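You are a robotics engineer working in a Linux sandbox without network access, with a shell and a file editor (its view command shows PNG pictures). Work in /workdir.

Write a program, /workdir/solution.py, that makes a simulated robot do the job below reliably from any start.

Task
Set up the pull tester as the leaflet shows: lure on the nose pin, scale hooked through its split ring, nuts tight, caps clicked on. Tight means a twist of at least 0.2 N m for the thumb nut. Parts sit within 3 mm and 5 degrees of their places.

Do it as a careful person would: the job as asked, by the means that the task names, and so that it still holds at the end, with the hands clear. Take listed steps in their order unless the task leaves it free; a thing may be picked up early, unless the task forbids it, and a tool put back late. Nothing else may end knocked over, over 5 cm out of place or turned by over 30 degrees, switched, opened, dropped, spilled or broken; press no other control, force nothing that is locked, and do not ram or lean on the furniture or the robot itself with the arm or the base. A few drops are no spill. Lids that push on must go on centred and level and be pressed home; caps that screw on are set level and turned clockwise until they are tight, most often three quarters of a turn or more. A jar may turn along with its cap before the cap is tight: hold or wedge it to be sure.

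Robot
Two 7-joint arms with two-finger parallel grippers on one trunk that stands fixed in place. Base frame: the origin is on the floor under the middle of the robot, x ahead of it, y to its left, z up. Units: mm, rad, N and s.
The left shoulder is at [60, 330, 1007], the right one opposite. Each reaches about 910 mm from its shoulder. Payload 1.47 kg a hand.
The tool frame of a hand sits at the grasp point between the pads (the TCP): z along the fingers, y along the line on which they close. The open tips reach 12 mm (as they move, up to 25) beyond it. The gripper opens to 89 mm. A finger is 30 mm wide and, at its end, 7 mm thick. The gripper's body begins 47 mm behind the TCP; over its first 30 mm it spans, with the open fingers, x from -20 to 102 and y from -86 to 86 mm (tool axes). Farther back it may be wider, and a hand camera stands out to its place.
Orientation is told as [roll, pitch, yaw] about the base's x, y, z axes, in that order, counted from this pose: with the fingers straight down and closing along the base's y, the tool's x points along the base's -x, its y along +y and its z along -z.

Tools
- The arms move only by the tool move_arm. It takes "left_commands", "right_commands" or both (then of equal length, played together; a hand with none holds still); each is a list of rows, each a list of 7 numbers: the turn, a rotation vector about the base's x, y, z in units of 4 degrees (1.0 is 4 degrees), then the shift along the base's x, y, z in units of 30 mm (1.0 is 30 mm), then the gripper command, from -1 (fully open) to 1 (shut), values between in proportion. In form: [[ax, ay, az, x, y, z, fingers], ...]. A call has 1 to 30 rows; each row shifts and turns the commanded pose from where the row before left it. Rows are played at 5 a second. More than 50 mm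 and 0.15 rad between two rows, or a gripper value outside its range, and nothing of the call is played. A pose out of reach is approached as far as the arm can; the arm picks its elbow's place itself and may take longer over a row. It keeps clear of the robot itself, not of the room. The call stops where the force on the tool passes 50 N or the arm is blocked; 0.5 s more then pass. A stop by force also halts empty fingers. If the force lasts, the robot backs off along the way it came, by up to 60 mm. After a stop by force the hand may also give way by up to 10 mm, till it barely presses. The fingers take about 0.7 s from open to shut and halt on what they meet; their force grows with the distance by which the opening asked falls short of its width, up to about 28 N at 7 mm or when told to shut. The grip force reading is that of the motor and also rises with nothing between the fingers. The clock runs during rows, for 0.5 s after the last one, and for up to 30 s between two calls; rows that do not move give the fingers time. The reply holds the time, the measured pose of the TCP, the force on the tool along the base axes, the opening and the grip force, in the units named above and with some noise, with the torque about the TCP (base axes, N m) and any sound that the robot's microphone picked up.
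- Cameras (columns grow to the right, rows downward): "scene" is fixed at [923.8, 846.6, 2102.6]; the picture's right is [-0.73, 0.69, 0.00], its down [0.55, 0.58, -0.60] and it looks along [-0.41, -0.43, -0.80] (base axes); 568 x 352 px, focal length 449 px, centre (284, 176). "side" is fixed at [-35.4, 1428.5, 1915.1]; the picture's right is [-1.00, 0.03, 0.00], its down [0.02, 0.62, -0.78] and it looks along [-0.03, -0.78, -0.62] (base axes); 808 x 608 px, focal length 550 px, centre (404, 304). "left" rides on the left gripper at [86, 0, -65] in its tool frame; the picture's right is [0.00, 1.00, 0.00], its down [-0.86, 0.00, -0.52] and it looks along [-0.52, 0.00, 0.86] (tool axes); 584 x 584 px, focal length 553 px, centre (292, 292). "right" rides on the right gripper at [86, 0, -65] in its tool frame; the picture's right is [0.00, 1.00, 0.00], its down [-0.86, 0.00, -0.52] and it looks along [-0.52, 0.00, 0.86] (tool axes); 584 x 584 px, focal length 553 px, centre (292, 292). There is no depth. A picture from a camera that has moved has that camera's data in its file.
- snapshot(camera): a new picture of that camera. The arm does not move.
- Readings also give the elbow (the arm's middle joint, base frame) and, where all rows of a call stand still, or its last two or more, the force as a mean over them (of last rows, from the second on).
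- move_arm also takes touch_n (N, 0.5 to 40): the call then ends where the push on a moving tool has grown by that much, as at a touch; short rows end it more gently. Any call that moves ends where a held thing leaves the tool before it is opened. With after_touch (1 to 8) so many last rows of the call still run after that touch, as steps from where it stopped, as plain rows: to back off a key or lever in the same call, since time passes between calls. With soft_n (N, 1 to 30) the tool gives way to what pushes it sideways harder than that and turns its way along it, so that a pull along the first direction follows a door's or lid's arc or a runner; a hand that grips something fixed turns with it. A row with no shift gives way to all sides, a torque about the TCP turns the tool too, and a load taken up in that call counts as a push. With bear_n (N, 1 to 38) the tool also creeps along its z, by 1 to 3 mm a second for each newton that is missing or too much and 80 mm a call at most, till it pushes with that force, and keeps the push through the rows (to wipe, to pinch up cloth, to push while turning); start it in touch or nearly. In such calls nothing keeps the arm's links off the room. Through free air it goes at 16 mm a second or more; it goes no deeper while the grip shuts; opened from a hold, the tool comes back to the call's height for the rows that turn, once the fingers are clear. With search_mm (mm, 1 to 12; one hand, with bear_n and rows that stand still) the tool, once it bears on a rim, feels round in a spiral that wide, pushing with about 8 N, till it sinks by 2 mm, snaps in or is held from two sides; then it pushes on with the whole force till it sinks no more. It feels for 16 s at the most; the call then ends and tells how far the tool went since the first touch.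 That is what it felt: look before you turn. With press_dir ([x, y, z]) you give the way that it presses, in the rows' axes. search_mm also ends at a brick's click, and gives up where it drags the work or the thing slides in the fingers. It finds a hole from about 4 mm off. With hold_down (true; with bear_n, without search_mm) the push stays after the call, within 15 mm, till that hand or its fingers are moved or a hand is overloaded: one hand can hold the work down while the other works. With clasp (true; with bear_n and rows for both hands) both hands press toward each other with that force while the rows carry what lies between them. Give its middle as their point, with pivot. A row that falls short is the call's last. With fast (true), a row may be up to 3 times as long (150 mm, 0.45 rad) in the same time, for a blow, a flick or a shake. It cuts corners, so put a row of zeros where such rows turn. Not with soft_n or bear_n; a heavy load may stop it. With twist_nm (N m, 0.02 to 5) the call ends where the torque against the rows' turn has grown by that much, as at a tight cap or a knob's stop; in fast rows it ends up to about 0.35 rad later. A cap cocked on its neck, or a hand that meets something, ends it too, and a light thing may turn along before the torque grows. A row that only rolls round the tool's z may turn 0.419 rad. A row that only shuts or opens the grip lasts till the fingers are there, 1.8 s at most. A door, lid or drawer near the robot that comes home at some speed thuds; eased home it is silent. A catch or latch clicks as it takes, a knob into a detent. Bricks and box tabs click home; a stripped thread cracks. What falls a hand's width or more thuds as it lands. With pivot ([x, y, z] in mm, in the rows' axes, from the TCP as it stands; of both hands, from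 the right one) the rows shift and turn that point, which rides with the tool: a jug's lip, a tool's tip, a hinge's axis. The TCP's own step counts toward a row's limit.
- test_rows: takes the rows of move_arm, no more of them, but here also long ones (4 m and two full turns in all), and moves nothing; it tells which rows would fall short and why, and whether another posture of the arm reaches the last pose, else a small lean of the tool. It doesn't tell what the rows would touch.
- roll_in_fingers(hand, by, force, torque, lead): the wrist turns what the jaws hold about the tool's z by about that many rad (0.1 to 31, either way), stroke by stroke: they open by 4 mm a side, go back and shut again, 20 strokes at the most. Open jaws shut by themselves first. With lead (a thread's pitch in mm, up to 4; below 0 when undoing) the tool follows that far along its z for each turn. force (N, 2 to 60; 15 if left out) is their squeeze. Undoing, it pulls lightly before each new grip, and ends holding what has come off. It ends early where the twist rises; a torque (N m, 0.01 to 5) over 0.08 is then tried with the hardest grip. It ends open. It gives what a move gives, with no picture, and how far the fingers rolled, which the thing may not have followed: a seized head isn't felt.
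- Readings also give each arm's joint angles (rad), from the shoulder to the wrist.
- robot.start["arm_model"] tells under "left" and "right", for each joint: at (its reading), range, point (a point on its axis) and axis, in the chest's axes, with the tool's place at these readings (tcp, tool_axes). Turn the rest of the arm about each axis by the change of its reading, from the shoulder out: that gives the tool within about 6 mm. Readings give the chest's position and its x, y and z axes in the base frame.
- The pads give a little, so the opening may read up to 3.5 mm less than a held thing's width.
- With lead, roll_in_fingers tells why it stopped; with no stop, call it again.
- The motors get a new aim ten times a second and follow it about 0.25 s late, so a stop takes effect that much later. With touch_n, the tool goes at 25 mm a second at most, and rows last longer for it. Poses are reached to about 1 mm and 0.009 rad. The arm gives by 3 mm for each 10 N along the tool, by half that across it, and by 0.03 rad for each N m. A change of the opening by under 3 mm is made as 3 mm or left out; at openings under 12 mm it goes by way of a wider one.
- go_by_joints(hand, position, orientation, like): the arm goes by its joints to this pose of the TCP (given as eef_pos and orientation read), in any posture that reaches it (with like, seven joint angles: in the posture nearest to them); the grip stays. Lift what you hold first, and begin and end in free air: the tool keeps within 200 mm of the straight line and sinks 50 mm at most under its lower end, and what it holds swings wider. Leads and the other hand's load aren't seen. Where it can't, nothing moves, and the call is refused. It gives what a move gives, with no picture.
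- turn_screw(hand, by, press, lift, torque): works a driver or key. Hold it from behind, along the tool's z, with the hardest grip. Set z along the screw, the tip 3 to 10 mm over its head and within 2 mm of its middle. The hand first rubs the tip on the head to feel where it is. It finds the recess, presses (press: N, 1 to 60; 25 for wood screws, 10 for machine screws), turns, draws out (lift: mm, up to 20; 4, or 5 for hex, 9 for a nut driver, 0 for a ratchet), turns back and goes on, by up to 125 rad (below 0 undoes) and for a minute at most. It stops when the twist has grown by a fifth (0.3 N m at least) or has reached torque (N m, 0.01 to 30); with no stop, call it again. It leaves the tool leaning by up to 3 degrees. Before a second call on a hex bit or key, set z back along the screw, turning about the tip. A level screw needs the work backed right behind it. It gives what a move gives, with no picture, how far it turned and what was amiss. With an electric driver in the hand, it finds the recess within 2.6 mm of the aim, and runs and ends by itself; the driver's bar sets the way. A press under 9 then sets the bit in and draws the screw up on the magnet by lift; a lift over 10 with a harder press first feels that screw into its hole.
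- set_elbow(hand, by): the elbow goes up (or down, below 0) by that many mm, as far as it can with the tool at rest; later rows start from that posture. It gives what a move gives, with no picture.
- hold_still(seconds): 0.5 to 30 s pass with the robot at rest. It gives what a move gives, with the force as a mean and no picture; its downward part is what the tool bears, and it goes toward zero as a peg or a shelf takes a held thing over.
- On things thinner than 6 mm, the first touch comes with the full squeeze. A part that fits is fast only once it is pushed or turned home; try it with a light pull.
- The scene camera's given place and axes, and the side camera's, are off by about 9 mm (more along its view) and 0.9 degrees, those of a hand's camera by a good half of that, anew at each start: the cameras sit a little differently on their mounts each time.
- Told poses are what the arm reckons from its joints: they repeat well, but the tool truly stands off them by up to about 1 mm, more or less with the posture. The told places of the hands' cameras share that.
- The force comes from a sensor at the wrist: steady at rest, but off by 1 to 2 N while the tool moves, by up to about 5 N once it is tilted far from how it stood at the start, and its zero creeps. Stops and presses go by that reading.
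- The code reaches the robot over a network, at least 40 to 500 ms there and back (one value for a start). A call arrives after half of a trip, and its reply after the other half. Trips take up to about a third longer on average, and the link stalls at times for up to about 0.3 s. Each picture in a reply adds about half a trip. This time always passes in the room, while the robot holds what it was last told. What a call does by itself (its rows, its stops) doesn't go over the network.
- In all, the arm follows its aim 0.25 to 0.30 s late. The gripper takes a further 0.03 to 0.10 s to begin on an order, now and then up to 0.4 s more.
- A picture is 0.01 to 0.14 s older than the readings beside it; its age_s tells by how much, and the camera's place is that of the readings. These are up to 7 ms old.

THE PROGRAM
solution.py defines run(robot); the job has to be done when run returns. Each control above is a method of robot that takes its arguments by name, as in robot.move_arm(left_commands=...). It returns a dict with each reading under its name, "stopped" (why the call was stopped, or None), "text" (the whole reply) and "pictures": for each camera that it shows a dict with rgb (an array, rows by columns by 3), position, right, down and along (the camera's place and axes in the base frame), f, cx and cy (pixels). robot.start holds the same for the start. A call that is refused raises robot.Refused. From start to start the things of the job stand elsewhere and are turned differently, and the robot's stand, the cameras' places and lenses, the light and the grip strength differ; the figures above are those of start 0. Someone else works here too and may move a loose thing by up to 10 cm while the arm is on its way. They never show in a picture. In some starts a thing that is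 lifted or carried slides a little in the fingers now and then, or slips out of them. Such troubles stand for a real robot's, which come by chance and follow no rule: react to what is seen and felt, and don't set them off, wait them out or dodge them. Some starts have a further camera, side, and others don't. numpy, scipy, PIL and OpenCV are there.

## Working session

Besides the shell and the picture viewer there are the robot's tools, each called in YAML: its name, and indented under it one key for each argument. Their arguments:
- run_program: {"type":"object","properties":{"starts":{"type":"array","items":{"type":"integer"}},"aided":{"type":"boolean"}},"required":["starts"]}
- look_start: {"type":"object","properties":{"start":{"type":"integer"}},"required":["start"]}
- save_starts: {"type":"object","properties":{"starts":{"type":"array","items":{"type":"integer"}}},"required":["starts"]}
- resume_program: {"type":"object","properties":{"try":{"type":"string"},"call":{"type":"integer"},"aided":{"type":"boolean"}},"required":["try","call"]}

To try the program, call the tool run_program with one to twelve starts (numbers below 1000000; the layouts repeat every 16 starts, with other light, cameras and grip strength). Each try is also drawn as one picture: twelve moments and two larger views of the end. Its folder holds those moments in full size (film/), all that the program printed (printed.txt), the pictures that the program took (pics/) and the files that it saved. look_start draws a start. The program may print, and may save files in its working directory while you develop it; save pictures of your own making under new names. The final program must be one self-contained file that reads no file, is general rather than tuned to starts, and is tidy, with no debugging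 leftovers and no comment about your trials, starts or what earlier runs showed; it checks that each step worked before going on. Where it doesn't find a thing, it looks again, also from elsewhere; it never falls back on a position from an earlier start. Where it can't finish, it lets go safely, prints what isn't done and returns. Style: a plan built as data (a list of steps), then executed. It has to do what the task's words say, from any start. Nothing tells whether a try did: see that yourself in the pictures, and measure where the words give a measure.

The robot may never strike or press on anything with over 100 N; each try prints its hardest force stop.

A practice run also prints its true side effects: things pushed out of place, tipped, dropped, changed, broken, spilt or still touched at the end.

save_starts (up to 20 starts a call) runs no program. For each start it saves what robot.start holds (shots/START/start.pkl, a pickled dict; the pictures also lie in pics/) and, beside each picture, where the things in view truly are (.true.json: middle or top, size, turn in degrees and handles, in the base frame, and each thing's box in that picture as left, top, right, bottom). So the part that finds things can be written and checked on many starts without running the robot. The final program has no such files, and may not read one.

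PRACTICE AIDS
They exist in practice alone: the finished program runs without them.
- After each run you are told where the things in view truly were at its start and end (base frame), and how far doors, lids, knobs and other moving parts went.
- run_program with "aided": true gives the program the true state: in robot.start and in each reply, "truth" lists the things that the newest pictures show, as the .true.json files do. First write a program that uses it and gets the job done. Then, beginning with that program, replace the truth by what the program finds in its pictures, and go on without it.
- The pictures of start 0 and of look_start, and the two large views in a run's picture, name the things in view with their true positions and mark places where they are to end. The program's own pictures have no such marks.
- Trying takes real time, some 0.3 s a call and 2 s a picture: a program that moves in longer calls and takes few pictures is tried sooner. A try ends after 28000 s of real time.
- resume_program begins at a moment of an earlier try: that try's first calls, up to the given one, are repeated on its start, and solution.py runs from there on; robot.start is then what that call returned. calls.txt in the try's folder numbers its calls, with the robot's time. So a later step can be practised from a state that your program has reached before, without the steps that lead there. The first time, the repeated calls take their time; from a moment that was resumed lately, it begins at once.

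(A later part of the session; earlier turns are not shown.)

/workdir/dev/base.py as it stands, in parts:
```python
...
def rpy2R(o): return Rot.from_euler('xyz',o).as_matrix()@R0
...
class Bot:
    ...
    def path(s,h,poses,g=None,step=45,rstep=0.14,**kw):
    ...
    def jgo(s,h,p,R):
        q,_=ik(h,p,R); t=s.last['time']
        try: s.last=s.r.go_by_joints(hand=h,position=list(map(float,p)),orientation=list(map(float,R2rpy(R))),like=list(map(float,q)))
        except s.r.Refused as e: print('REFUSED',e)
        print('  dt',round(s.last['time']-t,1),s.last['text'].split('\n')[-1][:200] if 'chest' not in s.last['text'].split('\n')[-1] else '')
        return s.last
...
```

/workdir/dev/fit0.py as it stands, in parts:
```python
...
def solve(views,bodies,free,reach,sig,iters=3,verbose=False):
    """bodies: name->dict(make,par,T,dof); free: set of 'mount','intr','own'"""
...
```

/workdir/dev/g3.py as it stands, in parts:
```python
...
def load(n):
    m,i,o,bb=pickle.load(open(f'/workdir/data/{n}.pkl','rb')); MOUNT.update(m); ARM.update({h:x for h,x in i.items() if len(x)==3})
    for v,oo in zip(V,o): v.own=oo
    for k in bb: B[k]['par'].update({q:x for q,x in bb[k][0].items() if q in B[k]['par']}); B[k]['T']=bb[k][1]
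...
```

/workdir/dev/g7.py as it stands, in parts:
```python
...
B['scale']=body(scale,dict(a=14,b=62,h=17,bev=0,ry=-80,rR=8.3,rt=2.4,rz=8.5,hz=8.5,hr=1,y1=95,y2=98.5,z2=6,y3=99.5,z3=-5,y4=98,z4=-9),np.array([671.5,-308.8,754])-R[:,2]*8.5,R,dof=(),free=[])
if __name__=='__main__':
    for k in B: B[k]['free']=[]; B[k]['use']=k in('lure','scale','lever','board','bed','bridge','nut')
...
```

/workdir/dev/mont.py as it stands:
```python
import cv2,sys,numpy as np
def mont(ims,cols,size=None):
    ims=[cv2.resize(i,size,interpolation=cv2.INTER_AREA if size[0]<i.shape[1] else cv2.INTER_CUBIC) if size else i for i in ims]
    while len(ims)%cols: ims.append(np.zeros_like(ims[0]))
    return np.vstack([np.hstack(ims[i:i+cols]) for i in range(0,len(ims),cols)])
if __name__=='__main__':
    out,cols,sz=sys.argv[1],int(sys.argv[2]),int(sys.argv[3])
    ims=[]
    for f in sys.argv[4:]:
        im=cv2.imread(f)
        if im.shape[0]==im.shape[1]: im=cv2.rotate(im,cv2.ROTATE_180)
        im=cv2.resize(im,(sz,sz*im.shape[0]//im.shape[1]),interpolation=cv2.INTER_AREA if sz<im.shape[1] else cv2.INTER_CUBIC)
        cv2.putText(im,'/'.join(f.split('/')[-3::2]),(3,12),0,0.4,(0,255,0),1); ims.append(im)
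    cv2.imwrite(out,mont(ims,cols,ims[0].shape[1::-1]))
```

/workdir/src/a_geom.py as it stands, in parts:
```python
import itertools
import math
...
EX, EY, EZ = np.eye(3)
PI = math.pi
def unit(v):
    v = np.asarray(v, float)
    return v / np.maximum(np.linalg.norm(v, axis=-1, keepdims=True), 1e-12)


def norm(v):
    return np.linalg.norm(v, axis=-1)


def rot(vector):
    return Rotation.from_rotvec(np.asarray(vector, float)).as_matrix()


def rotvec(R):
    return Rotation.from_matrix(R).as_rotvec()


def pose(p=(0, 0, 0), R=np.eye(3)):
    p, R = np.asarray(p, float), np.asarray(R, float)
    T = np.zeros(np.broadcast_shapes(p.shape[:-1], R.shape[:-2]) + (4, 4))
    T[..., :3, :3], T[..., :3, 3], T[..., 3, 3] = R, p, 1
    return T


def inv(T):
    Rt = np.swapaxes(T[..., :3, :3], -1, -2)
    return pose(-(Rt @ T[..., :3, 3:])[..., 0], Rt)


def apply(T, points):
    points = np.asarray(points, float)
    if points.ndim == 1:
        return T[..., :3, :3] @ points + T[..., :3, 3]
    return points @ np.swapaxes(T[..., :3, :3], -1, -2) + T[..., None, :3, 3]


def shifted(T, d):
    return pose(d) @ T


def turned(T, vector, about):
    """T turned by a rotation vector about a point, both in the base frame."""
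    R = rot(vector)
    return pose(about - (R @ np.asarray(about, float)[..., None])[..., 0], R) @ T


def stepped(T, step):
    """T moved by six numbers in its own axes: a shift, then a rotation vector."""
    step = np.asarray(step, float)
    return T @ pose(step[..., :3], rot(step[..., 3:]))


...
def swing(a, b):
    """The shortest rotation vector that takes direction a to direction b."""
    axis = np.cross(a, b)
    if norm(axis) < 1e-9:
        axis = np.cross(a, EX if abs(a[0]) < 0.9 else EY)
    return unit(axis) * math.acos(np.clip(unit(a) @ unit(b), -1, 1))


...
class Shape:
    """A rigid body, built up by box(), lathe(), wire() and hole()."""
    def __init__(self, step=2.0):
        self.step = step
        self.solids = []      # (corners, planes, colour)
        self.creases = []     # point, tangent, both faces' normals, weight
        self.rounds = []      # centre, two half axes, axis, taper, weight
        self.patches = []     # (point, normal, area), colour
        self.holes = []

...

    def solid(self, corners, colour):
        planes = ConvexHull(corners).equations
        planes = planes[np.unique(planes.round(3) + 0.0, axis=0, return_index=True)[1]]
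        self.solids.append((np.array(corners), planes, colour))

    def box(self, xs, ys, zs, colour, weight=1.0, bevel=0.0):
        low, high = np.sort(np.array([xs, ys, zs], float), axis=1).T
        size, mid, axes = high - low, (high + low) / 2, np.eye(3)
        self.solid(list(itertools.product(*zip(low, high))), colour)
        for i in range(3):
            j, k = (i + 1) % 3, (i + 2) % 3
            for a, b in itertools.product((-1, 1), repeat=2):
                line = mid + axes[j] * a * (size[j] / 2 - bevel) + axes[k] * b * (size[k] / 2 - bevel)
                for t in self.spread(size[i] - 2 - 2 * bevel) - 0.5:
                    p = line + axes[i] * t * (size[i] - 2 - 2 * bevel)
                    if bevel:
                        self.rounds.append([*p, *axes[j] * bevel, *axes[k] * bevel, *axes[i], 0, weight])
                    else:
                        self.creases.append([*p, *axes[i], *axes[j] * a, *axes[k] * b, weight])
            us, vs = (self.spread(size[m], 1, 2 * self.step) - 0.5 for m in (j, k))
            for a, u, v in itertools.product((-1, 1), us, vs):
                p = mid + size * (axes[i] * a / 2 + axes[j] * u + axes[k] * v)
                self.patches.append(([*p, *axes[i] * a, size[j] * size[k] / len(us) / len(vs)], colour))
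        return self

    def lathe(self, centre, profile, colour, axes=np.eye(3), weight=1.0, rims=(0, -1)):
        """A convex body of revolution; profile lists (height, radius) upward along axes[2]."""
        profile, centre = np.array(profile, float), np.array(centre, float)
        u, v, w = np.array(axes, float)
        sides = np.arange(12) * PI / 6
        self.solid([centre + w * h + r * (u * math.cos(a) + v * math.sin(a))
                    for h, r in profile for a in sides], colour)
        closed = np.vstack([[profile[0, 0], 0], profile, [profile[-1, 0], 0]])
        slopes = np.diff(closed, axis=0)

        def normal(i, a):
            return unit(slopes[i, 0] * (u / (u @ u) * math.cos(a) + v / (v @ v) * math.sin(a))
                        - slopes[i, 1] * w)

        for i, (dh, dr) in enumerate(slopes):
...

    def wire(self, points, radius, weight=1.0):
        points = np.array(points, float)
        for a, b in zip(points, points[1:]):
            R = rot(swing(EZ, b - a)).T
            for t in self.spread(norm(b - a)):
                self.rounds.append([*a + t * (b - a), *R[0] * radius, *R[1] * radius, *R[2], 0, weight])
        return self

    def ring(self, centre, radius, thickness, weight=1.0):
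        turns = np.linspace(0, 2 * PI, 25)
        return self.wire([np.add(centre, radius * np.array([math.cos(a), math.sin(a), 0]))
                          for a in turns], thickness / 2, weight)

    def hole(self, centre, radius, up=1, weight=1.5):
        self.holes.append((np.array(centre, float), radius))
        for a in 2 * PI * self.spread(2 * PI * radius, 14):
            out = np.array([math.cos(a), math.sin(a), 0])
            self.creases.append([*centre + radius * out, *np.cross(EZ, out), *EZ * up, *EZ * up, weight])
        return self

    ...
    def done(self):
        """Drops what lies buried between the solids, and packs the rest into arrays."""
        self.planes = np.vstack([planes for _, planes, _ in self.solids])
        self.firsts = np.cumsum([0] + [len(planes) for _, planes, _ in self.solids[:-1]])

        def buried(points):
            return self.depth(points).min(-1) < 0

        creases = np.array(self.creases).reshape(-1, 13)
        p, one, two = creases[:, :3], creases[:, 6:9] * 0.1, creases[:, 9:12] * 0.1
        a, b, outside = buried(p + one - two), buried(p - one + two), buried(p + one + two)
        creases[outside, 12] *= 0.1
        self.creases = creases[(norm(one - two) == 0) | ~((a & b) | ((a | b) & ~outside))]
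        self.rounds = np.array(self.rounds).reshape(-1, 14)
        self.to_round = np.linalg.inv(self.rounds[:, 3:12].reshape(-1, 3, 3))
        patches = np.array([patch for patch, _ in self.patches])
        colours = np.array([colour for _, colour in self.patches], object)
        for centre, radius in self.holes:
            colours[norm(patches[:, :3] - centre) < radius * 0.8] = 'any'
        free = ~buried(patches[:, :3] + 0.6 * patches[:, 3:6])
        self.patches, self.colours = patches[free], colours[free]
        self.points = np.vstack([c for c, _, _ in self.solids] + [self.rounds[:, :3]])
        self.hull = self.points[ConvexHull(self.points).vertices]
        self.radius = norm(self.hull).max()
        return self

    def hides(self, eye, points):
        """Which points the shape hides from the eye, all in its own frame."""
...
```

View /workdir/pics/m.png

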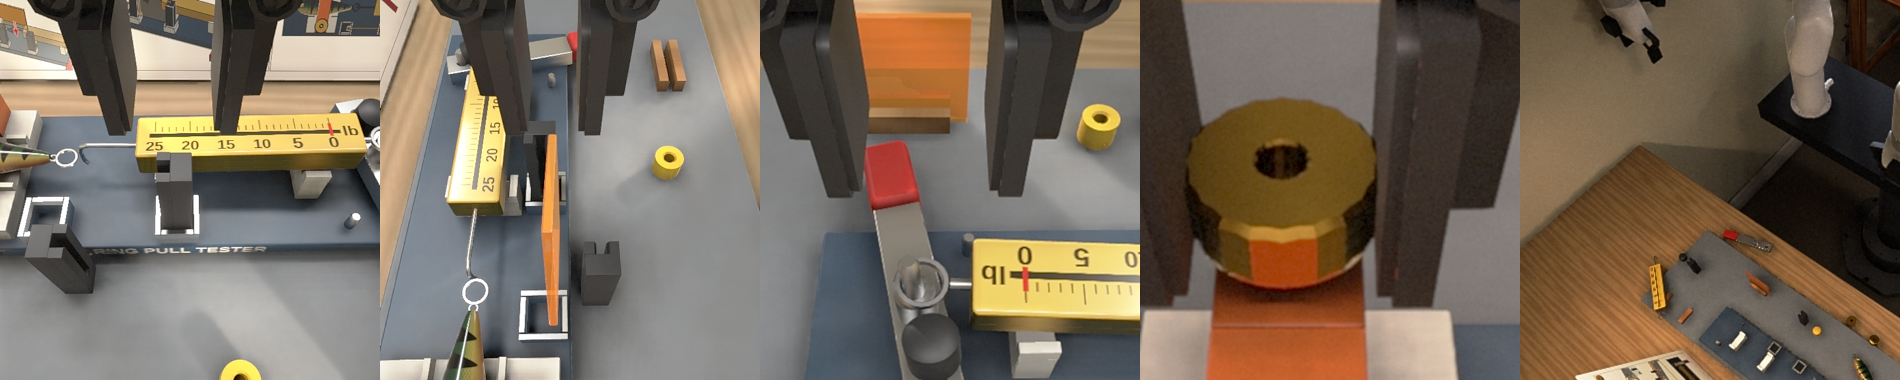

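```bash
cd /workdir && cat > src/b_parts.py <<'E'


# ---------------------------------------------------------------------------
# The things of the job. Each part is drawn the way round it sits on the bed.
# ---------------------------------------------------------------------------

SIDES = (-1, 1)
BOARD_THICKNESS, BED_THICKNESS = 10.0, 14.0
BED_ON_BOARD = (60, 23, BED_THICKNESS)
STUD_X, STUD_Y, STUD_TOP = 32, 107, 50
SOCKET_X, SOCKET_YS = -36, (59, -15)
PIVOT = (30, -130, 0)
PEG_X = -30


def board_shape():
    s = Shape(4).box((-120, 120), (-350, 350), (-BOARD_THICKNESS, 0), 'grey', 0.5)
    for y in (-225.2, -295.2):
        s.box((65.5, 104.5), (y - 5.8, y + 5.8), (0, 11), 'wood', 0.5)
    for i in SIDES:
        s.box((-75 + 3.3 * i, -75 + 10.5 * i), (-150, -100), (0, 12), 'wood', 0.5)
    return s.done()


def bed_shape():
    s = Shape().box((-50, 50), (-180, 180), (-BED_THICKNESS, 0), 'blue', 0.2, bevel=1.5)
    for i in SIDES:
        s.lathe((STUD_X * i, STUD_Y, 0), [(0, 2.7), (28, 2.7)], 'steel', rims=())
        s.lathe((STUD_X * i, STUD_Y, 0), [(28, 2.9), (STUD_TOP - 1, 2.9), (STUD_TOP, 2.1)], 'steel', rims=(-1,))
        for y in SOCKET_YS:
            s.box((SOCKET_X - 12, SOCKET_X + 12), (y + 9.3 * i, y + 12 * i), (0, 12.6), 'steel')
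            s.box((SOCKET_X + 9.3 * i, SOCKET_X + 12 * i), (y - 9.3, y + 9.3), (0, 12.6), 'steel')
    for y in (-10, -94):
        s.box((-20.1, 20.1), (y - 7, y + 7), (0, 18.2), 'white')
        for i in SIDES:
            s.box((16 * i, 20.1 * i), (y - 7, y + 7), (18.2, 24.5), 'white')
    s.lathe((0, 162.5, 0), [(0, 4.7), (16, 4.7)], 'steel').lathe((0, 162.5, 0), [(16, 1.2), (28.5, 1.2)], 'steel')
    s.lathe(PIVOT, [(0, 3.85), (21.5, 3.85)], 'steel').lathe((-37.7, -116.5, 0), [(0, 2.4), (9.5, 2.4)], 'steel')
    return s.done()


def leaflet_shape():
    return Shape(7).tent(96.5, 210, 265, 'paper').done()


def cradle_shape():
    s = Shape().box((-44, 44), (-28, 28), (0, 12), 'white')
    for i in SIDES:
        s.hole((STUD_X * i, 0, 12), 3.3).hole((STUD_X * i, 0, 0), 3.3, up=-1)
        for j in SIDES:
            s.box((16 * i, 19 * i), (16 * j, 28 * j), (12, 17), 'white')
    return s.done()


def lure_shape():
    profile = [(-47, 2.6), (-38, 5.0), (-26, 7.6), (-12, 10.8), (2, 12.8), (16, 13.8), (26, 13.4), (36, 11.9),
               (44, 9.9), (50, 6.2), (53, 2.8), (54.5, 0.5)]
    s = Shape().lathe((0, 0, 0), profile, 'belly', axes=[0.66 * EZ, EX, EY], rims=())
    s.paint(lambda p: p[0] > -1, 'back')
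    return s.ring((0, 58.5, 0), 4.15, 1.05).ring((0, -56.25, 0), 5.8, 1.2).done()


def bridge_shape():
    s = Shape().box((-43, 43), (-10.9, 10.9), (18.3, 26.2), 'orange')
    for i in SIDES:
        s.box((21.2 * i, 43 * i), (-10.9, 10.9), (0, 18.3), 'orange')
        s.hole((STUD_X * i, 0, 26.2), 3.4).hole((STUD_X * i, 0, 0), 3.4, up=-1)
    return s.done()


def nut_shape():
    s = Shape(1.5).lathe((0, 0, 0), [(0, 8), (3.8, 8)], 'brass', weight=0.5)
    s.lathe((0, 0, 0), [(3.8, 11.9), (4.8, 12.85), (13, 12.85), (14, 11.9)], 'brass')
    return s.hole((0, 0, 14), 3.4).hole((0, 0, 0), 3.4, up=-1).done()


def lever_shape():
    s = Shape().box((-84.8, 12), (-9.85, 9.85), (0, 11.8), 'steel')
    s.box((-124.7, -84.8), (-10.8, 10.8), (0, 15.3), 'red', bevel=2.5)
    s.lathe((PEG_X, 0, 0), [(11.8, 7.45), (24, 7.45)], 'steel').lathe((PEG_X, 0, 0), [(24, 3.35), (42, 3.35)], 'steel')
    return s.hole((0, 0, 11.8), 4.47).done()


def cap_shape(colour):
    s = Shape(1.5).lathe((0, 0, 0), [(0, 9.5), (13.7, 9.5), (15.3, 5.2), (16, 1)], colour, rims=(0, 1))
    return s.hole((0, 0, 0), 4, up=-1).done()


def scale_shape():
    s = Shape().box((-14, 14), (-62, 62), (0, 16), 'brass')
    s.paint(lambda p: p[2] > 15.9, 'dial')
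    s.ring((0, -80, 8), 8.45, 2.5).wire([(0, -62, 8), (0, -70.5, 8)], 1.25)
    return s.wire([(0, 62, 8.3), (0, 94, 8.3), (0, 97.4, 5), (0, 97.8, -4.4), (0, 97, -8.7)], 1, 1.5).done()


def post_shape():
    s = Shape(1.5).box((-7.9, 7.9), (-1.7, 7.9), (0, 60), 'black').box((-2.55, 2.55), (-7.9, -1.7), (0, 14), 'black')
    for i in SIDES:
        s.box((2.55 * i, 7.9 * i), (-7.9, -1.7), (0, 60), 'black')
    return s.done()


def guard_shape():
    return Shape().box((-1.85, 1.85), (-34.4, 34.4), (0, 62), 'amber').done()


class Kind:
    """What is known of a sort of part.

    rests: the directions that may point up where it lies;  spins: in how many turns about its z it is the same;
    twins: the turns about `middle` after which it looks nearly the same;
    holds: closing axis, width, and middle and half size of the faces that the pads may take;
    rolls: (rest, lean) for a part that is let go leaning, and then tips the rest of the way."""

    def __init__(self, name, shape, middle, rests=(), holds=(), spins=1, twins=(), rolls=()):
        self.name, self.shape, self.middle = name, shape, np.array(middle, float)
        self.rests = [rot(swing(np.array(up, float), EZ)) for up in rests]
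        self.spins = pose(R=rot(np.outer(np.arange(spins) * 2 * PI / spins, EZ)))
        self.twins = [turned(np.eye(4), turn, self.middle) for turn in twins]
        self.holds, self.rolls, self.round = holds, rolls, spins > 2


FLIPS = (PI * EX, PI * EY, PI * EZ)
ANY_WAY = (EZ, EX, -EZ)
QUARTERS = [rotvec(rot(i * PI / 2 * EZ) @ rot(j * PI * EX)) for j in range(2) for i in range(4)][1:]

BOARD = Kind('board', board_shape(), (0, 0, 0))
BED = Kind('bed', bed_shape(), (0, 0, 0))
LEAFLET = Kind('leaflet', leaflet_shape(), (-96, 0, 0))
CRADLE = Kind('cradle', cradle_shape(), (0, 0, 6), (EZ, -EZ, EX), [(EY, 56, (0, 0, 6), (15, 0, 6))],
              spins=2, twins=FLIPS[:1])
LURE = Kind('lure', lure_shape(), (0, 12, 0), (EZ, -EZ), [(EX, 27.6, (0, 13, 0), (0, 10, 3))], twins=FLIPS[1:2])
BRIDGE = Kind('bridge', bridge_shape(), (0, 0, 14), (EZ, EY, EX, -EZ),
              [(EY, 21.8, (0, 0, 22.2), (20, 0, 4))]
              + [(EY, 21.8, (32 * i, 0, 16), (11, 0, 10)) for i in SIDES]
              + [(EZ, 26.2, (32 * i, 0, 13.1), (11, 11, 0)) for i in SIDES], spins=2, twins=FLIPS[:1])
NUT = Kind('thumb nut', nut_shape(), (0, 0, 8.9), ANY_WAY, [(EY, 25.5, (0, 0, 8.9), (1.5, 0, 4.5))],
           spins=24, twins=FLIPS[:1])
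LEVER = Kind('lever', lever_shape(), (-45, 0, 7), (EZ, EY, -EY),
             [(EY, 19.7, (x, 0, 6), (15, 0, 6)) for x in (-5, -22, -45)] + [(EY, 21.6, (-103, 0, 8), (15, 0, 5))]
             + [(EZ, 11.8, (-61, 0, 5.9), (15, 10, 0))], rolls=[(0, 0.7 * i * EX) for i in SIDES])
PIVOT_CAP, PEG_CAP = (Kind(name, cap_shape(colour), (0, 0, 7.5), ANY_WAY, [(EY, 19, (0, 0, 7), (1, 0, 6.5))],
                           spins=24, twins=FLIPS[:1])
                      for name, colour in (('pivot cap', 'black'), ('peg cap', 'yellow')))
SCALE = Kind('scale', scale_shape(), (0, 0, 8), (EZ, EX, -EX, -EZ),
             [(EX, 28, (0, y, 8), (0, 15, 8)) for y in (-40, -12, 0, 12, 40)]
             + [(EZ, 16, (x, y, 8), (7, 15, 0)) for x in (-7, 7) for y in (-25, 0, 25)],
             twins=FLIPS, rolls=[(0, 0.7 * i * EY) for i in SIDES])
POST = Kind('post', post_shape(), (0, 0, 30), (EZ, EX, -EX, EY, -EY, -EZ),
            [(EX, 15.8, (0, 0, z), (0, 8, 10)) for z in (14, 34, 50)]
            + [(EY, 15.8, (0, 0, z), (8, 0, 10)) for z in (14, 34, 50)], twins=QUARTERS)
GUARD = Kind('guard', guard_shape(), (0, 0, 31), (EZ, EX),
             [(EX, 3.7, (0, 0, 50), (0, 15, 12)), (EY, 68.8, (0, 0, 54), (1.8, 0, 8))], spins=2)


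class Thing:
    """A body in the room. `home` is its pose on the bed once it has been fitted there."""

    def __init__(self, kind, T):
        self.kind, self.shape, self.T = kind, kind.shape, T
        self.home = None

    @property
    def middle(self):
        return apply(self.T, self.kind.middle)
E
python3 - <<'E'
s=open('/workdir/src/a_geom.py').read()
s=s.replace('''    def wire(self, points, radius, weight=1.0):''','''    def tent(self, depth, width, height, colour):
        """A folded sheet standing along y; only the foot of its -x face is drawn in detail."""
        self.solid([(x, y, z) for y in (-width, width) for x, z in ((-depth, 0), (0, height), (depth, 0))], colour)
        up = unit([depth, 0, height])
        out, foot, slope = np.cross(up, EY), -depth * EX, math.hypot(depth, height)
        for y in (2 * self.spread(2 * width) - 1) * width:
            self.creases.append([*foot + y * EY + 2 * up, *EY, *out, *out, 1])
        for s in self.spread(slope) * slope:
            self.creases += [[*foot + y * EY + s * up, *up, *out, *out, 1] for y in (-width, width)]
            for y in (2 * self.spread(2 * width) - 1) * width:
                self.patches.append(([*foot + y * EY + s * up, *out, self.step ** 2], colour))
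        return self

    def paint(self, where, colour):
        self.patches = [(patch, colour if where(patch) else old) for patch, old in self.patches]

    def wire(self, points, radius, weight=1.0):''')
s=s.replace('''        self.solids.append((np.array(corners), planes, colour))''','''        self.solids.append((np.array(corners, float), planes))''').replace("def solid(self, corners, colour):","def solid(self, corners):")
s=s.replace("self.solid(list(itertools.product(*zip(low, high))), colour)","self.solid(list(itertools.product(*zip(low, high))))")
s=s.replace("for h, r in profile for a in sides], colour)","for h, r in profile for a in sides])").replace("(depth, 0))], colour)","(depth, 0))])")
s=s.replace("# (corners, planes, colour)","# corners, planes").replace("for _, planes, _ in self.solids","for _, planes in self.solids").replace("for c, _, _ in self.solids","for corners, _ in self.solids").replace("np.vstack([c for corners","np.vstack([corners for corners")
open('/workdir/src/a_geom.py','w').write(s)
E
cat > src/c_vision.py <<'E'


# ---------------------------------------------------------------------------
# Pictures, and fitting shapes to their edges
# ---------------------------------------------------------------------------

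CAMERA = pose((86.3, 0, -65), np.stack([EY, -unit([0.8565, 0, 0.516]), unit([-0.516, 0, 0.8565])], 1))
TONES = np.uint8(255 * np.linspace(0, 1, 256) ** 0.65)
ROUGH = ((12, 4), (8, 2.5), (5, 1.5))       # passes of a fit: pixels searched, and pixels of scatter expected
FINE = ((4, 1.2), (3, 0.8))


class Lens:
    """What the pictures have told of one hand: how its camera sits, how far the arm stands off its readings,
    and what colour the grey board has for it."""

    def __init__(self):
        self.mount, self.shift, self.grey = np.zeros(6), np.zeros(3), None


class View:
    """A hand camera's picture."""

    def __init__(self, picture, lens, bias, opening):
        left, _, right = np.linalg.svd(np.stack([picture[key] for key in ('right', 'down', 'along')], 1))
        self.told = pose(picture['position'] - bias, left @ right)
        self.lens, self.own, self.fingers = lens, np.zeros(6), finger_shape(round(opening))
        self.f, self.centre = picture['f'], np.array([picture['cx'], picture['cy']]) - 0.5
        rgb = np.ascontiguousarray(picture['rgb'], np.uint8)
        self.size = np.array(rgb.shape[1::-1])
        self.tones = cv2.GaussianBlur(TONES[rgb], (0, 0), 0.8)
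        self.small = cv2.resize(rgb, None, fx=0.5, fy=0.5, interpolation=cv2.INTER_AREA)
        self.colours = None

    @property
    def T(self):
        return stepped(stepped(shifted(self.told, self.lens.shift), self.lens.mount), self.own)

    @property
    def tool(self):
        return shifted(self.told, self.lens.shift) @ inv(CAMERA)

    def project(self, points):
        local = apply(inv(self.T), points)
        return local[..., :2] / np.maximum(local[..., 2:], 20) * self.f + self.centre

    def inside(self, pixels, margin=0):
        return ((pixels > margin) & (pixels < self.size - 1 - margin)).all(-1)

    def hidden(self, points, things):
        eye, hidden = self.T[:3, 3], np.zeros(len(points), bool)
        for shape, T in [(self.fingers, self.tool)] + [(thing.shape, thing.T) for thing in things]:
            back = inv(T)
            hidden |= shape.hides(apply(back, eye), apply(back, points))
        return hidden

    def cover(self, bodies, grow):
        """Where these (shape, pose) pairs lie in the small picture."""
        mask = np.zeros(self.small.shape[:2], np.uint8)
        for shape, T in bodies:
            for corners, _ in shape.solids:
                outline = np.clip(self.project(apply(T, corners)) / 2, -4000, 4000).astype(np.int32)
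                cv2.fillConvexPoly(mask, cv2.convexHull(outline), 1)
        return cv2.dilate(mask, np.ones((2 * grow + 1,) * 2, np.uint8)) > 0


class Edges:
    """The steps in a picture's colour that lie near the edges of a thing."""

    def __init__(self, view, thing, others, reach, lying=True):
        points, tangents, weights = thing.shape.edges(apply(inv(thing.T), view.T[:3, 3]))
        placed = apply(thing.T, points)
        if lying:
            weights = weights * np.where(placed[:, 2] < apply(thing.T, thing.shape.hull)[:, 2].min() + 1.2, 0.15, 1)
        keep = np.flatnonzero((weights > 0) & view.inside(view.project(placed), reach + 3))
        keep = keep[~view.hidden(placed[keep], [thing] + [other for other in others if other is not thing])]
        self.view, self.thing, self.points, self.weights = view, thing, points[keep], weights[keep]
        self.pixels = view.project(placed[keep])
        along = unit(view.project(apply(thing.T, points[keep] + 0.1 * tangents[keep])) - self.pixels)
        self.normals = along[:, ::-1] * [1, -1]
        self.places = self.strengths = np.zeros((0, 4))
        if len(keep):
            self.scan(along, reach)

    def scan(self, along, reach):
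        steps = np.arange(-reach - 1, reach + 1.1, 0.5)
        lines = self.pixels[:, None] + self.normals[:, None] * steps[:, None]
        profile = sum(cv2.remap(self.view.tones, np.float32(lines + along[:, None] * aside), None,
                                cv2.INTER_CUBIC).astype(np.float32) for aside in (-1.5, 0, 1.5)) / 3
        slope = norm(profile[:, 3:] - profile[:, :-3]) / 1.5
        peaks = slope[:, 1:-1] * ((slope[:, 1:-1] > slope[:, :-2]) & (slope[:, 1:-1] >= slope[:, 2:]))
        rows, best = np.arange(len(lines))[:, None], np.argsort(-peaks, 1)[:, :4]
        before, top, after = (slope[rows, best + i] for i in range(3))
        between = np.clip((before - after) / np.minimum(before - 2 * top + after, -1e-6), -1, 1)
        self.places = steps[best + 2] + 0.25 + 0.25 * between
        strengths = np.maximum(peaks[rows, best] - 1.5, 0)
        self.strengths = strengths / (strengths + 6)

    def misses(self, scatter):
        """For each point: by how many pixels the picture's edge lies off it, and how sure that edge is."""
        moved = self.view.project(apply(self.thing.T, self.points)) - self.pixels
        misses = self.places - (moved * self.normals).sum(1)[:, None]
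        fits = self.strengths * np.exp(-0.5 * (misses / scatter) ** 2)
        total = fits.sum(1)
        return (fits * misses).sum(1) / (total + 1e-9), (fits * self.strengths).sum(1) / (total + 0.08)

    def slopes(self):
        """The points, and the pixels by which each moves across its edge for a mm along the base's axes."""
        placed, T = apply(self.thing.T, self.points), self.view.T
        local = apply(inv(T), placed)
        inward = -(self.normals * local[:, :2]).sum(1) / local[:, 2]
        return placed, np.column_stack([self.normals, inward]) * (self.view.f / local[:, 2:]) @ T[:3, :3].T


def fit(views, spreads, others, passes, axes=np.eye(3), lying=True, cameras=False):
    """Moves things till their edges lie on those of the pictures.

    spreads tells for each thing how far it may be off: mm along and rad about `axes`.
    With `cameras`, the lenses and the place of each view are corrected too."""
    blocks = dict(spreads)
    moved = {thing: np.zeros(6) for thing in spreads}
    for view in views if cameras else ():
        blocks.update({view: [0.35] * 3 + [0.001] * 3, (view.lens, 'mount'): [7] * 3 + [0.015] * 3,
                       (view.lens, 'shift'): [0.8] * 3})
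        moved.update({view: view.own, (view.lens, 'mount'): view.lens.mount, (view.lens, 'shift'): view.lens.shift})
    ends = np.cumsum([len(spread) for spread in blocks.values()])
    columns = {key: np.arange(end - len(blocks[key]), end) for key, end in zip(blocks, ends)}
    spread = np.concatenate(list(blocks.values())).astype(float)
    for reach, scatter in passes:
        found = [Edges(view, thing, others, reach, lying) for view in views for thing in spreads]
        for _ in range(3):
            matrix = np.eye(len(spread))
            vector = -np.concatenate([moved[key] for key in blocks]) / spread
            for edges in found:
                view, thing = edges.view, edges.thing
                misses, sure = edges.misses(scatter)
                points, slopes = edges.slopes()
                rows = {thing: np.hstack([slopes @ axes, np.cross(points - thing.middle, slopes) @ axes])}
                if cameras:
                    R, eye = view.T[:3, :3], view.T[:3, 3]
                    rows[view] = rows[view.lens, 'mount'] = -np.hstack([slopes @ R, np.cross(points - eye, slopes) @ R])
                    rows[view.lens, 'shift'] = -slopes
                used = np.concatenate([columns[key] for key in rows])
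                jacobian = np.hstack(list(rows.values())) * spread[used]
                weights = sure * edges.weights
                weights = weights / math.sqrt(1 + weights.sum() / 10) / max(0.6, scatter / 2) ** 2
                matrix[np.ix_(used, used)] += jacobian.T @ (jacobian * weights[:, None])
                vector[used] += jacobian.T @ (weights * misses)
            change = np.linalg.solve(matrix, vector) * spread
            for key in blocks:
                moved[key] += change[columns[key]]
            for thing in spreads:
                step = change[columns[thing]]
                thing.T = shifted(turned(thing.T, axes @ step[3:], thing.middle), axes @ step[:3])


def support(views, thing, others, lying=True):
    """How much of the thing's edges the pictures bear out, and how much of them should show."""
    found = [Edges(view, thing, others, 3, lying) for view in views]
    return (sum(edges.misses(0.7)[1] @ edges.weights for edges in found), sum(edges.weights.sum() for edges in found))
E
cat > src/b2_hand.py <<'E'


# ---------------------------------------------------------------------------
# The hand and the arm's geometry
# ---------------------------------------------------------------------------

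WIDEST = 89.0


def fingertip(opening):
    """How far the fingers end beyond the TCP; they swing on links 55 mm long."""
    return np.sqrt(55 ** 2 - (opening / 2 - 9) ** 2) - 30


def finger_boxes(closed, opened):
    """The room that the +y finger takes between two openings, as x, y and z ranges in the tool's frame."""
    near, far = closed / 2, opened / 2
    tip = max(fingertip(closed), fingertip(opened))
    return np.array([[(-15, 15), (near, far + 6.3), (tip - 47, tip)],
                     [(-9, 9), (near + 6, far + 12.3), (tip - 50, tip - 11.5)],
                     [(-14, 14), (near + 2, far + 18), (-55, tip - 43)],
                     [(-8, 8), (near + 15, far + 30), (-80, tip - 52)],
                     [(-8, 8), (near + 30, far + 51), (-90, tip - 62)]])


@functools.cache
def finger_shape(opening):
    s = Shape(20)
    for xs, ys, zs in finger_boxes(opening - 0.8, opening + 1.5)[:4]:
        for i in SIDES:
            s.box(xs * 1.05, ys * i, zs + 0.8, 'black')
    return s.done()
E
sed -i 's/^import itertools/import functools\nimport itertools/' src/a_geom.py
cat > dev/build.py <<'E'
import glob,sys
src=''.join(open(f).read() for f in [f'/workdir/src/{n}.py' for n in 'a_geom b_parts b2_hand c_vision d_search e_arm f_plan g_job'.split()] if glob.glob(f))
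open('/workdir/dev/sol.py','w').write(src)
E
cat > dev/off.py <<'E'
import os,sys; os.environ['OMP_NUM_THREADS']='1'; os.environ['OPENBLAS_NUM_THREADS']='1'
sys.path.insert(0,'/workdir/dev'); import build
from sol import *
import pickle,time
from mont import mont
from base import rpy2R
np.set_printoptions(precision=2,suppress=True,linewidth=170); cv2.setNumThreads(1)
NAMES={'lure cradle':CRADLE,'striped pike lure':LURE,'clamp bridge':BRIDGE,'pull lever':LEVER,'brass spring scale':SCALE,'grooved guard post':POST,'amber guard':GUARD,'thumb nut':NUT,'pivot cap':PIVOT_CAP,'peg cap':PEG_CAP,'pull tester bed':BED,'tester board':BOARD,'pull tester leaflet':LEAFLET}
def bbc(k): h=k.shape.hull; return (h.max(0)+h.min(0))/2
def loadsv(f):
    L=[r for r in pickle.load(open(f,'rb')) if r['cam'] in('left','right')]
    lens={h:Lens() for h in('left','right')}; V=[]; tr={}
    for h in lens:
        B=[r['pic']['position']-apply(pose(r['read'][h+'_eef_pos'],rpy2R(r['read'][h+'_orientation'])),CAMERA[:3,3]) for r in L if r['cam']==h]
        lens[h].bias=np.median(B,0) if B else 0
    for r in L:
        h=r['cam']; v=View(r['pic'],lens[h],lens[h].bias,r['read'][h+'_gripper_width']); v.tag=r['tag']; v.hand=h; v.rgb=r['pic']['rgb']; V.append(v)
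        for t in r['truth'] or []: tr[t['name'],tuple(t['centre'])]=t
    return V,lens,list(tr.values())
def truething(t):
    k=NAMES[t['name']]; R=rot(np.radians(t['yaw']+90)*EZ); th=Thing(k,pose(t['centre']-R@bbc(k),R)); th.t=t; return th
def draw(v,things,center=None,half=146,size=400,others=None,lying=True):
    im=TONES[v.rgb][...,::-1].copy(); zoom=size/2/half
    c=np.array([291.5,291.5]) if center is None else v.project(np.array(center,float))
    M=np.array([[zoom,0,zoom*(half-c[0])],[0,zoom,zoom*(half-c[1])]],float)
    out=cv2.warpAffine(im,M,(size,size),flags=cv2.INTER_CUBIC if zoom>1 else cv2.INTER_AREA)
    for th in things:
        e=Edges(v,th,others or things,3,lying)
        for uv,s in zip(e.pixels@M[:,:2].T+M[:,2],e.misses(.7)[1]): cv2.circle(out,tuple(int(x) for x in uv*16),10,(0,255,0) if s>.2 else (255,0,255),-1,cv2.LINE_AA,4)
    return out
E
cat > dev/t2.py <<'E'
from off import *
for s in (0,1,2,3,4,6,7,9,10):
    V,lens,tr=loadsv(f'/workdir/data/sv/{s}.pkl'); th=[truething(t) for t in tr]
    board=[t for t in th if t.kind is BOARD][0]; bed=[t for t in th if t.kind is BED][0]
    board.T[2,3]=750; bed.T[2,3]=764
    t0=time.time(); W=[v for v in V if v.tag in('survey','bed')]
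    sp={board:[3,3,3,1e-4,1e-4,.02],bed:[3,3,3,1e-4,1e-4,.02]}
    fit([v for v in W if v.tag=='survey'],sp,[bed,board],((20,8),(14,5)),cameras=True)
    fit(W,sp,[bed,board],((20,6),)+ROUGH+FINE,cameras=True)
    print(s,'%.1fs'%(time.time()-t0),board.T[:3,3],bed.T[:3,3],[np.r_[l.mount[:3],l.mount[3:]*1e3,l.shift].round(1) for l in lens.values()],np.array([support([v],bed,[bed,board]) for v in W if v.tag=='bed']).T[0].round(),np.array([v.own[:3] for v in W]).std(0))
    print('   bias',[l.bias for l in lens.values()])
    pickle.dump(({h:(l.mount,l.shift) for h,l in lens.items()},board.T,bed.T),open(f'/workdir/data/sv/{s}.cal','wb'))
cv2.imwrite('/workdir/pics/m.png',mont([draw(v,[bed,board],None,230,620) for v in W if v.tag=='bed'][1:7:2],3))
E
cd dev && python3 t2.py
```

```text
0 4.5s [694.07 -29.91 749.21] [754.29  -6.87 764.77] [array([-0.9, -0.8, -5.5, -1.9, -0.9, 10.2,  0.4,  0.1,  0.7]), array([-1.4,  4.6,  2.7, -7.1, -8. , -4.5, -0.2, -0.1, -0.6])] [272. 266. 353. 254. 346. 445. 340. 315.] [0.16 0.13 0.2 ]
   bias [array([0.06, 0.24, 0.13]), array([-0.24,  0.94, -0.45])]
1 3.6s [694.61  19.88 748.97] [754.82  43.06 764.56] [array([ 0.4,  0.6, -3.2,  7.6, -1.9, 12.8,  0.4,  0.3,  0.3]), array([-0.2,  5.2,  8.2,  2.6, -0.2,  5.3, -0.3, -0.3, -0.2])] [259. 276. 366. 239. 434. 339. 319.] [0.13 0.11 0.21]
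   bias [array([0.03, 0.18, 0.02]), array([-0.8 ,  0.8 , -0.52])]
2 3.6s [694.99  70.56 749.16] [755.14  93.78 764.92] [array([ -4.1,  -0.4,   2.1, -12.4,  -3.3,   9.9,  -0.3,  -0.2,  -0.2]), array([-1.8, -0.5,  0.4, -2. , -4. ,  2.8,  0.4,  0.1,  0.3])] [285. 271. 368. 271. 462. 358. 326.] [0.1  0.09 0.16]
   bias [array([-0.08, -0.03,  0.14]), array([-1.45,  0.09, -0.53])]
3 4.5s [694.95 -29.87 748.82] [755.15  -6.57 764.54] [array([ -2.4,  -0. ,  -3.9,   0.7,  -8.6, -13.2,   0.1,   0. ,  -0.1]), array([ 0.5,  0.5, -7.5, -3.5, -6.2,  3.2, -0.1, -0.1,  0.1])] [293. 273. 385. 282. 369. 461. 363. 338.] [0.11 0.07 0.24]
   bias [array([ 0.53,  0.09, -0.02]), array([ 1.29, -0.04, -0.42])]
4 3.3s [644.81  70.35 748.45] [704.92  93.46 763.91] [array([ 2.9,  2.1,  6.1, -2.6,  0.6, -0.4,  0. , -0.8,  0.3]), array([-0.7, -0.3,  3.6, -9.9, -3.8,  5.2,  0.1,  0.7, -0. ])] [278. 271. 372. 267. 436. 341. 317.] [0.15 0.11 0.22]
   bias [array([0.26, 0.21, 0.06]), array([ 0.91,  0.81, -0.37])]
6 3.9s [644.59 -79.22 748.89] [704.69 -56.32 764.49] [array([ 0.2,  0.7, -0.5,  1.1, -0.6,  2.5,  0. ,  0.2, -0.1]), array([-0.2,  5. ,  5.4,  0.4, -7.6,  7.1,  0.1, -0.4,  0.3])] [269. 358. 240. 371. 461. 363. 342.] [0.3  0.08 0.19]
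   bias [array([-0.18,  0.15,  0.2 ]), array([-1.08,  0.65, -0.59])]
7 3.5s [645.19  20.39 749.1 ] [705.31  43.61 764.95] [array([-2.3, -0.7,  2. , -7.3,  0.2,  4.7, -0.3, -0.2, -0.3]), array([ 3.2,  1.4, -4.5, -2.7,  5.7, -4.8,  0.3,  0.1,  0.3])] [276. 284. 393. 267. 363. 457. 357. 327.] [0.15 0.12 0.25]
   bias [array([-0.18, -0.04,  0.21]), array([-1.16,  0.01, -0.49])]
9 3.6s [644.39  20.36 747.66] [704.62  43.44 763.35] [array([-1. , -2.7, -1.8,  2.3, -8.5, -0.9, -0. , -0.3,  0.5]), array([ 0.9,  2.5,  5.4,  3.4, -9.6, -1.8,  0.1,  0.3, -0.2])] [269. 269. 363. 266. 354. 442. 346. 313.] [0.15 0.11 0.22]
   bias [array([0.52, 0.2 , 0.1 ]), array([ 1.63,  0.67, -0.55])]
10 3.1s [ 644.72 -179.61  748.75] [ 704.89 -156.46  764.23] [array([ 3. ,  5.7,  6.8,  0.8,  5.5, -2.1,  0.2,  0.1,  0.1]), array([ 3.6,  0.6,  2.5,  0.1, -1.8,  8.7, -0.1, -0.1,  0.2])] [281. 368. 263. 365. 450. 353. 314.] [0.16 0.08 0.19]
   bias [array([0.43, 0.45, 0.13]), array([ 1.13,  0.97, -0.57])]
```

View /workdir/pics/m.png

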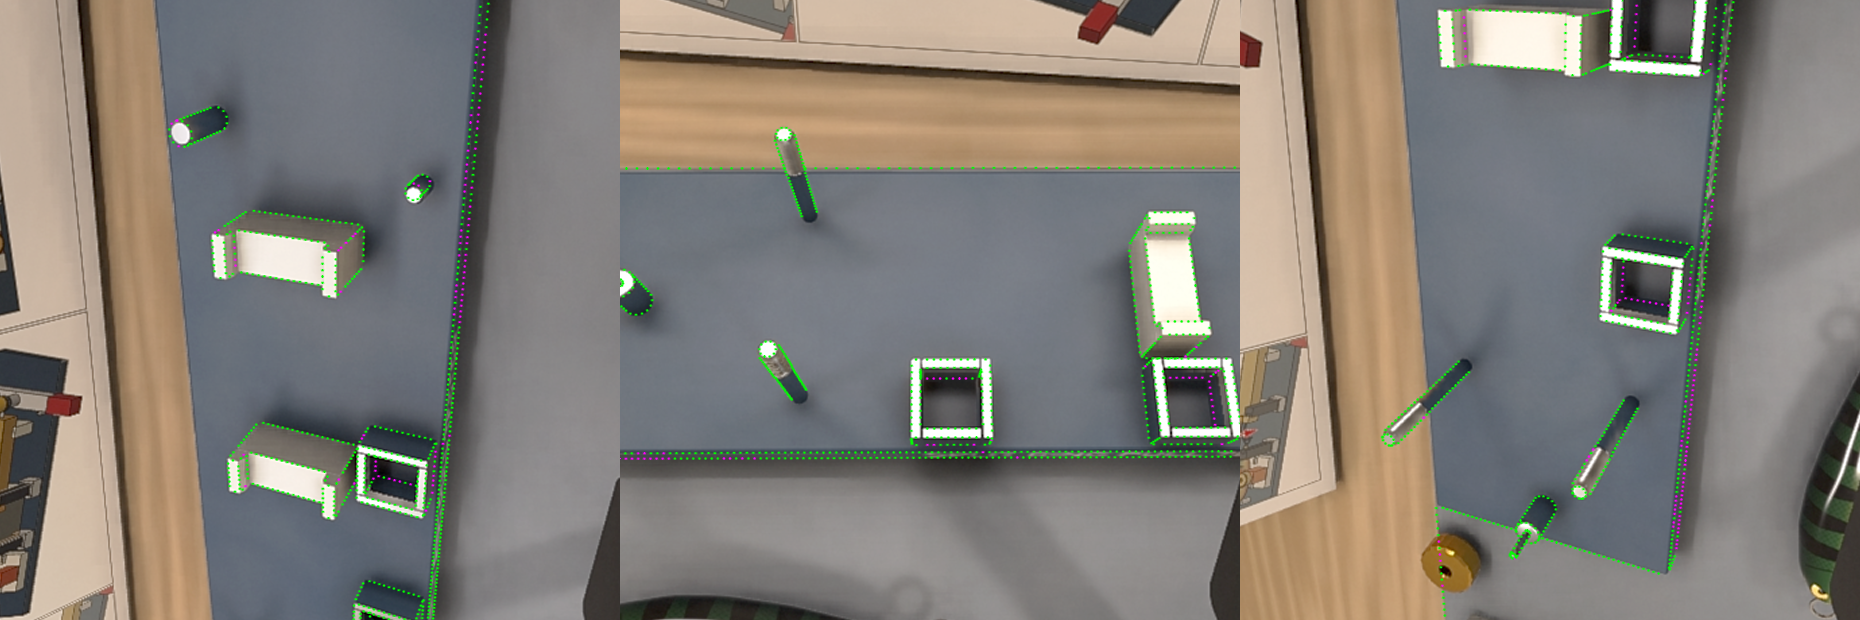

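```bash
cd /workdir/dev && cat > t3.py <<'E'
from off import *
def K(s): return Kind('x',s.done(),(0,0,0))
F={'plate':K(Shape().box((-50,50),(-180,180),(-14,0),'blue',.2,bevel=1.5))}
for i in SIDES: F['stud%d'%i]=K(Shape().lathe((32*i,107,0),[(0,2.7),(28,2.7)],'s',rims=()).lathe((32*i,107,0),[(28,2.9),(49,2.9),(50,2.1)],'s',rims=(-1,)))
for y in SOCKET_YS:
    s=Shape()
    for i in SIDES: s.box((-48,-24),(y+9.3*i,y+12*i),(0,12.6),'s').box((-36+9.3*i,-36+12*i),(y-9.3,y+9.3),(0,12.6),'s')
    F['sock%d'%y]=K(s)
for y in(-10,-94):
    s=Shape().box((-20.1,20.1),(y-7,y+7),(0,18.2),'w')
    for i in SIDES: s.box((16*i,20.1*i),(y-7,y+7),(18.2,24.5),'w')
    F['sad%d'%y]=K(s)
F['nose']=K(Shape().lathe((0,162.5,0),[(0,4.7),(16,4.7)],'s').lathe((0,162.5,0),[(16,1.2),(28.5,1.2)],'s'))
F['pivot']=K(Shape().lathe(PIVOT,[(0,3.85),(21.5,3.85)],'s')); F['pin']=K(Shape().lathe((-37.7,-116.5,0),[(0,2.4),(9.5,2.4)],'s'))
G={'slab':K(Shape(4).box((-120,120),(-350,350),(-10,0),'g',.5)),'blk1':K(Shape().box((65.5,104.5),(-231,-219.4),(0,11),'w')),'blk2':K(Shape().box((65.5,104.5),(-301,-289.4),(0,11),'w')),'stand':K(Shape().box((-85.5,-78.3),(-150,-100),(0,12),'w').box((-71.7,-64.5),(-150,-100),(0,12),'w'))}
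R={}
for s in (0,1,2,3,4,6,7,9,10):
    V,lens,tr=loadsv(f'/workdir/data/sv/{s}.pkl'); th=[truething(t) for t in tr]
    cal,Tb,Te=pickle.load(open(f'/workdir/data/sv/{s}.cal','rb'))
    for h in lens: lens[h].mount,lens[h].shift=cal[h]
    b0=[t for t in th if t.kind is BED][0].T.copy(); b0[2,3]=764; g0=shifted(b0,(-60,-23,-14))
    T={**{k:Thing(f,Te.copy()) for k,f in F.items()},**{k:Thing(f,Tb.copy()) for k,f in G.items()}}
    W=[v for v in V if v.tag in('survey','bed')]
    fit(W,{t:[2,2,2,1e-5,1e-5,1e-5] for t in T.values()},list(T.values()),FINE+FINE,cameras=True)
    for k,t in T.items(): R.setdefault(k,[]).append(t.T[:3,3]-(b0 if k in F else g0)[:3,3])
m=np.mean([R[k] for k in F],0); print('common',m.mean(0),m.std(0))
for k in R: d=np.array(R[k])-m+m.mean(0); print(k,d.mean(0),d.std(0))
E
python3 t3.py
```

```text
common [-0.1   0.48  0.26] [0.32 0.23 0.51]
plate [0.52 0.47 0.12] [0.18 0.31 0.19]
stud-1 [-0.2   0.61  0.03] [0.05 0.08 0.06]
stud1 [-0.05  0.59 -0.08] [0.04 0.09 0.07]
sock59 [-0.21  0.53  0.32] [0.04 0.06 0.08]
sock-15 [-0.21  0.4   0.32] [0.03 0.06 0.09]
sad-10 [-0.1   0.41  0.44] [0.03 0.06 0.09]
sad-94 [-0.15  0.22  0.37] [0.04 0.08 0.12]
nose [-0.09  0.71  0.5 ] [0.03 0.11 0.23]
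pivot [-0.27  0.12 -0.26] [0.06 0.12 0.43]
pin [-0.19  0.74  0.79] [0.11 0.15 0.15]
slab [-0.16  0.51 -1.27] [0.05 0.09 0.2 ]
blk1 [-0.17  0.36 -0.6 ] [0.22 0.07 0.28]
blk2 [-0.19  0.22 -0.76] [0.4  0.41 0.72]
stand [-0.53  0.02 -0.74] [0.3  0.12 0.45]
```

```bash
cd /workdir && sed -i "s/(-BOARD_THICKNESS, 0), 'grey', 0.5)/(-BOARD_THICKNESS, 0), 'grey', 0.15)/; s/(0, 11), 'wood', 0.5)/(0, 11), 'wood', 0.15)/; s/(0, 12), 'wood', 0.5)/(0, 11.5), 'wood', 0.15)/; s/(0, 3.85), (21.5, 3.85)/(0, 3.85), (21.3, 3.85)/; s/(-37.7, -116.5, 0), \[(0, 2.4), (9.5, 2.4)/(-37.7, -116.2, 0), [(0, 2.4), (10, 2.4)/" src/b_parts.py && cd dev && cat > t4.py <<'E'
from off import *
def feats(rgb,grey):
    f=np.log(rgb/grey+0.08); return np.stack([f.mean(-1),f[...,0]-f[...,1],f[...,1]-f[...,2]],-1)
def samples(v,th,others):
    p=th.shape.patches; X=apply(th.T,p[:,:3]); N=p[:,3:6]@th.T[:3,:3].T; uv=v.project(X)
    face=(N*unit(v.T[:3,3]-X)).sum(1); k=np.flatnonzero(v.inside(uv,6)&(face>0.3)); k=k[~v.hidden(X[k],others)]
    k=k[np.random.rand(len(k))<face[k]*p[k,6]/p[:,6].max()]
    return v.small[(uv[k,1]/2).astype(int),(uv[k,0]/2).astype(int)].astype(float),th.shape.colours[k]
if __name__=='__main__':
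  S={}
  for s in (0,1,2,3,4,6,7,9,10):
    V,lens,tr=loadsv(f'/workdir/data/sv/{s}.pkl'); th=[truething(t) for t in tr]
    cal,Tb,Te=pickle.load(open(f'/workdir/data/sv/{s}.cal','rb'))
    for h in lens: lens[h].mount,lens[h].shift=cal[h]
    board=[t for t in th if t.kind is BOARD][0]; bed=[t for t in th if t.kind is BED][0]; board.T=Tb; bed.T=Te
    good=[t for t in th if t.t['tilt']<5 and t.kind not in(BOARD,BED)]
    for t in good:
        if t.kind is LEAFLET: t.T[2,3]=740
        fit(V,{t:[1,1,1,.02,.02,.02]},th,FINE)
    out=[]
    for h in lens:
        g=[np.median(c[k=='grey'],0) for v in V if v.hand==h for c,k in [samples(v,board,th)] if (k=='grey').sum()>100]
        lens[h].grey=np.median(g[:3],0); out.append((lens[h].grey,np.array(g)[:,1].astype(int)))
    print(s,out)
    for v in V:
        for t in good+[board,bed]:
            c,k=samples(v,t,th); f=feats(c,v.lens.grey)
            for q in set(k): S.setdefault(q if not(q=='brass' and t.kind is SCALE) else 'brass2',[]).append(f[k==q][np.random.permutation((k==q).sum())[:150]])
        X=np.c_[np.random.uniform(-190,140,400),np.random.uniform(-480,400,400),np.full(400,-9)]+Tb[:3,3]; uv=v.project(X); k=np.flatnonzero(v.inside(uv,6)); k=k[~v.hidden(X[k],th)]
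        S.setdefault('table',[]).append(feats(v.small[(uv[k,1]/2).astype(int),(uv[k,0]/2).astype(int)],v.lens.grey))
  S={k:np.vstack(x) for k,x in S.items()}; pickle.dump(S,open('/workdir/data/col.pkl','wb'))
  ims=[]
  for k,f in S.items():
    im=np.zeros((300,210,3),np.uint8); f=f[np.random.permutation(len(f))[:3000]]
    for g in range(0,3): cv2.line(im,(int(30+g*80),0),(int(30+g*80),300),(70,70,70)); cv2.line(im,(0,int(260-g*100)),(210,int(260-g*100)),(70,70,70))
    for l,a,b in f: c=np.clip((l+1.6)/2.6,0,1); cv2.circle(im,(int(30+a*80),int(260-b*100)),0,tuple(int(x) for x in cv2.applyColorMap(np.uint8([[c*255]]),cv2.COLORMAP_JET)[0,0]))
    cv2.putText(im,k,(3,12),0,.5,(255,255,255)); ims.append(im)
  cv2.imwrite('/workdir/pics/m.png',mont(ims,9))
E
python3 t4.py
```

```text
Still running in the background as job /tmp/bash_jobs.1000/e733b085afdf (pid 2471).
```

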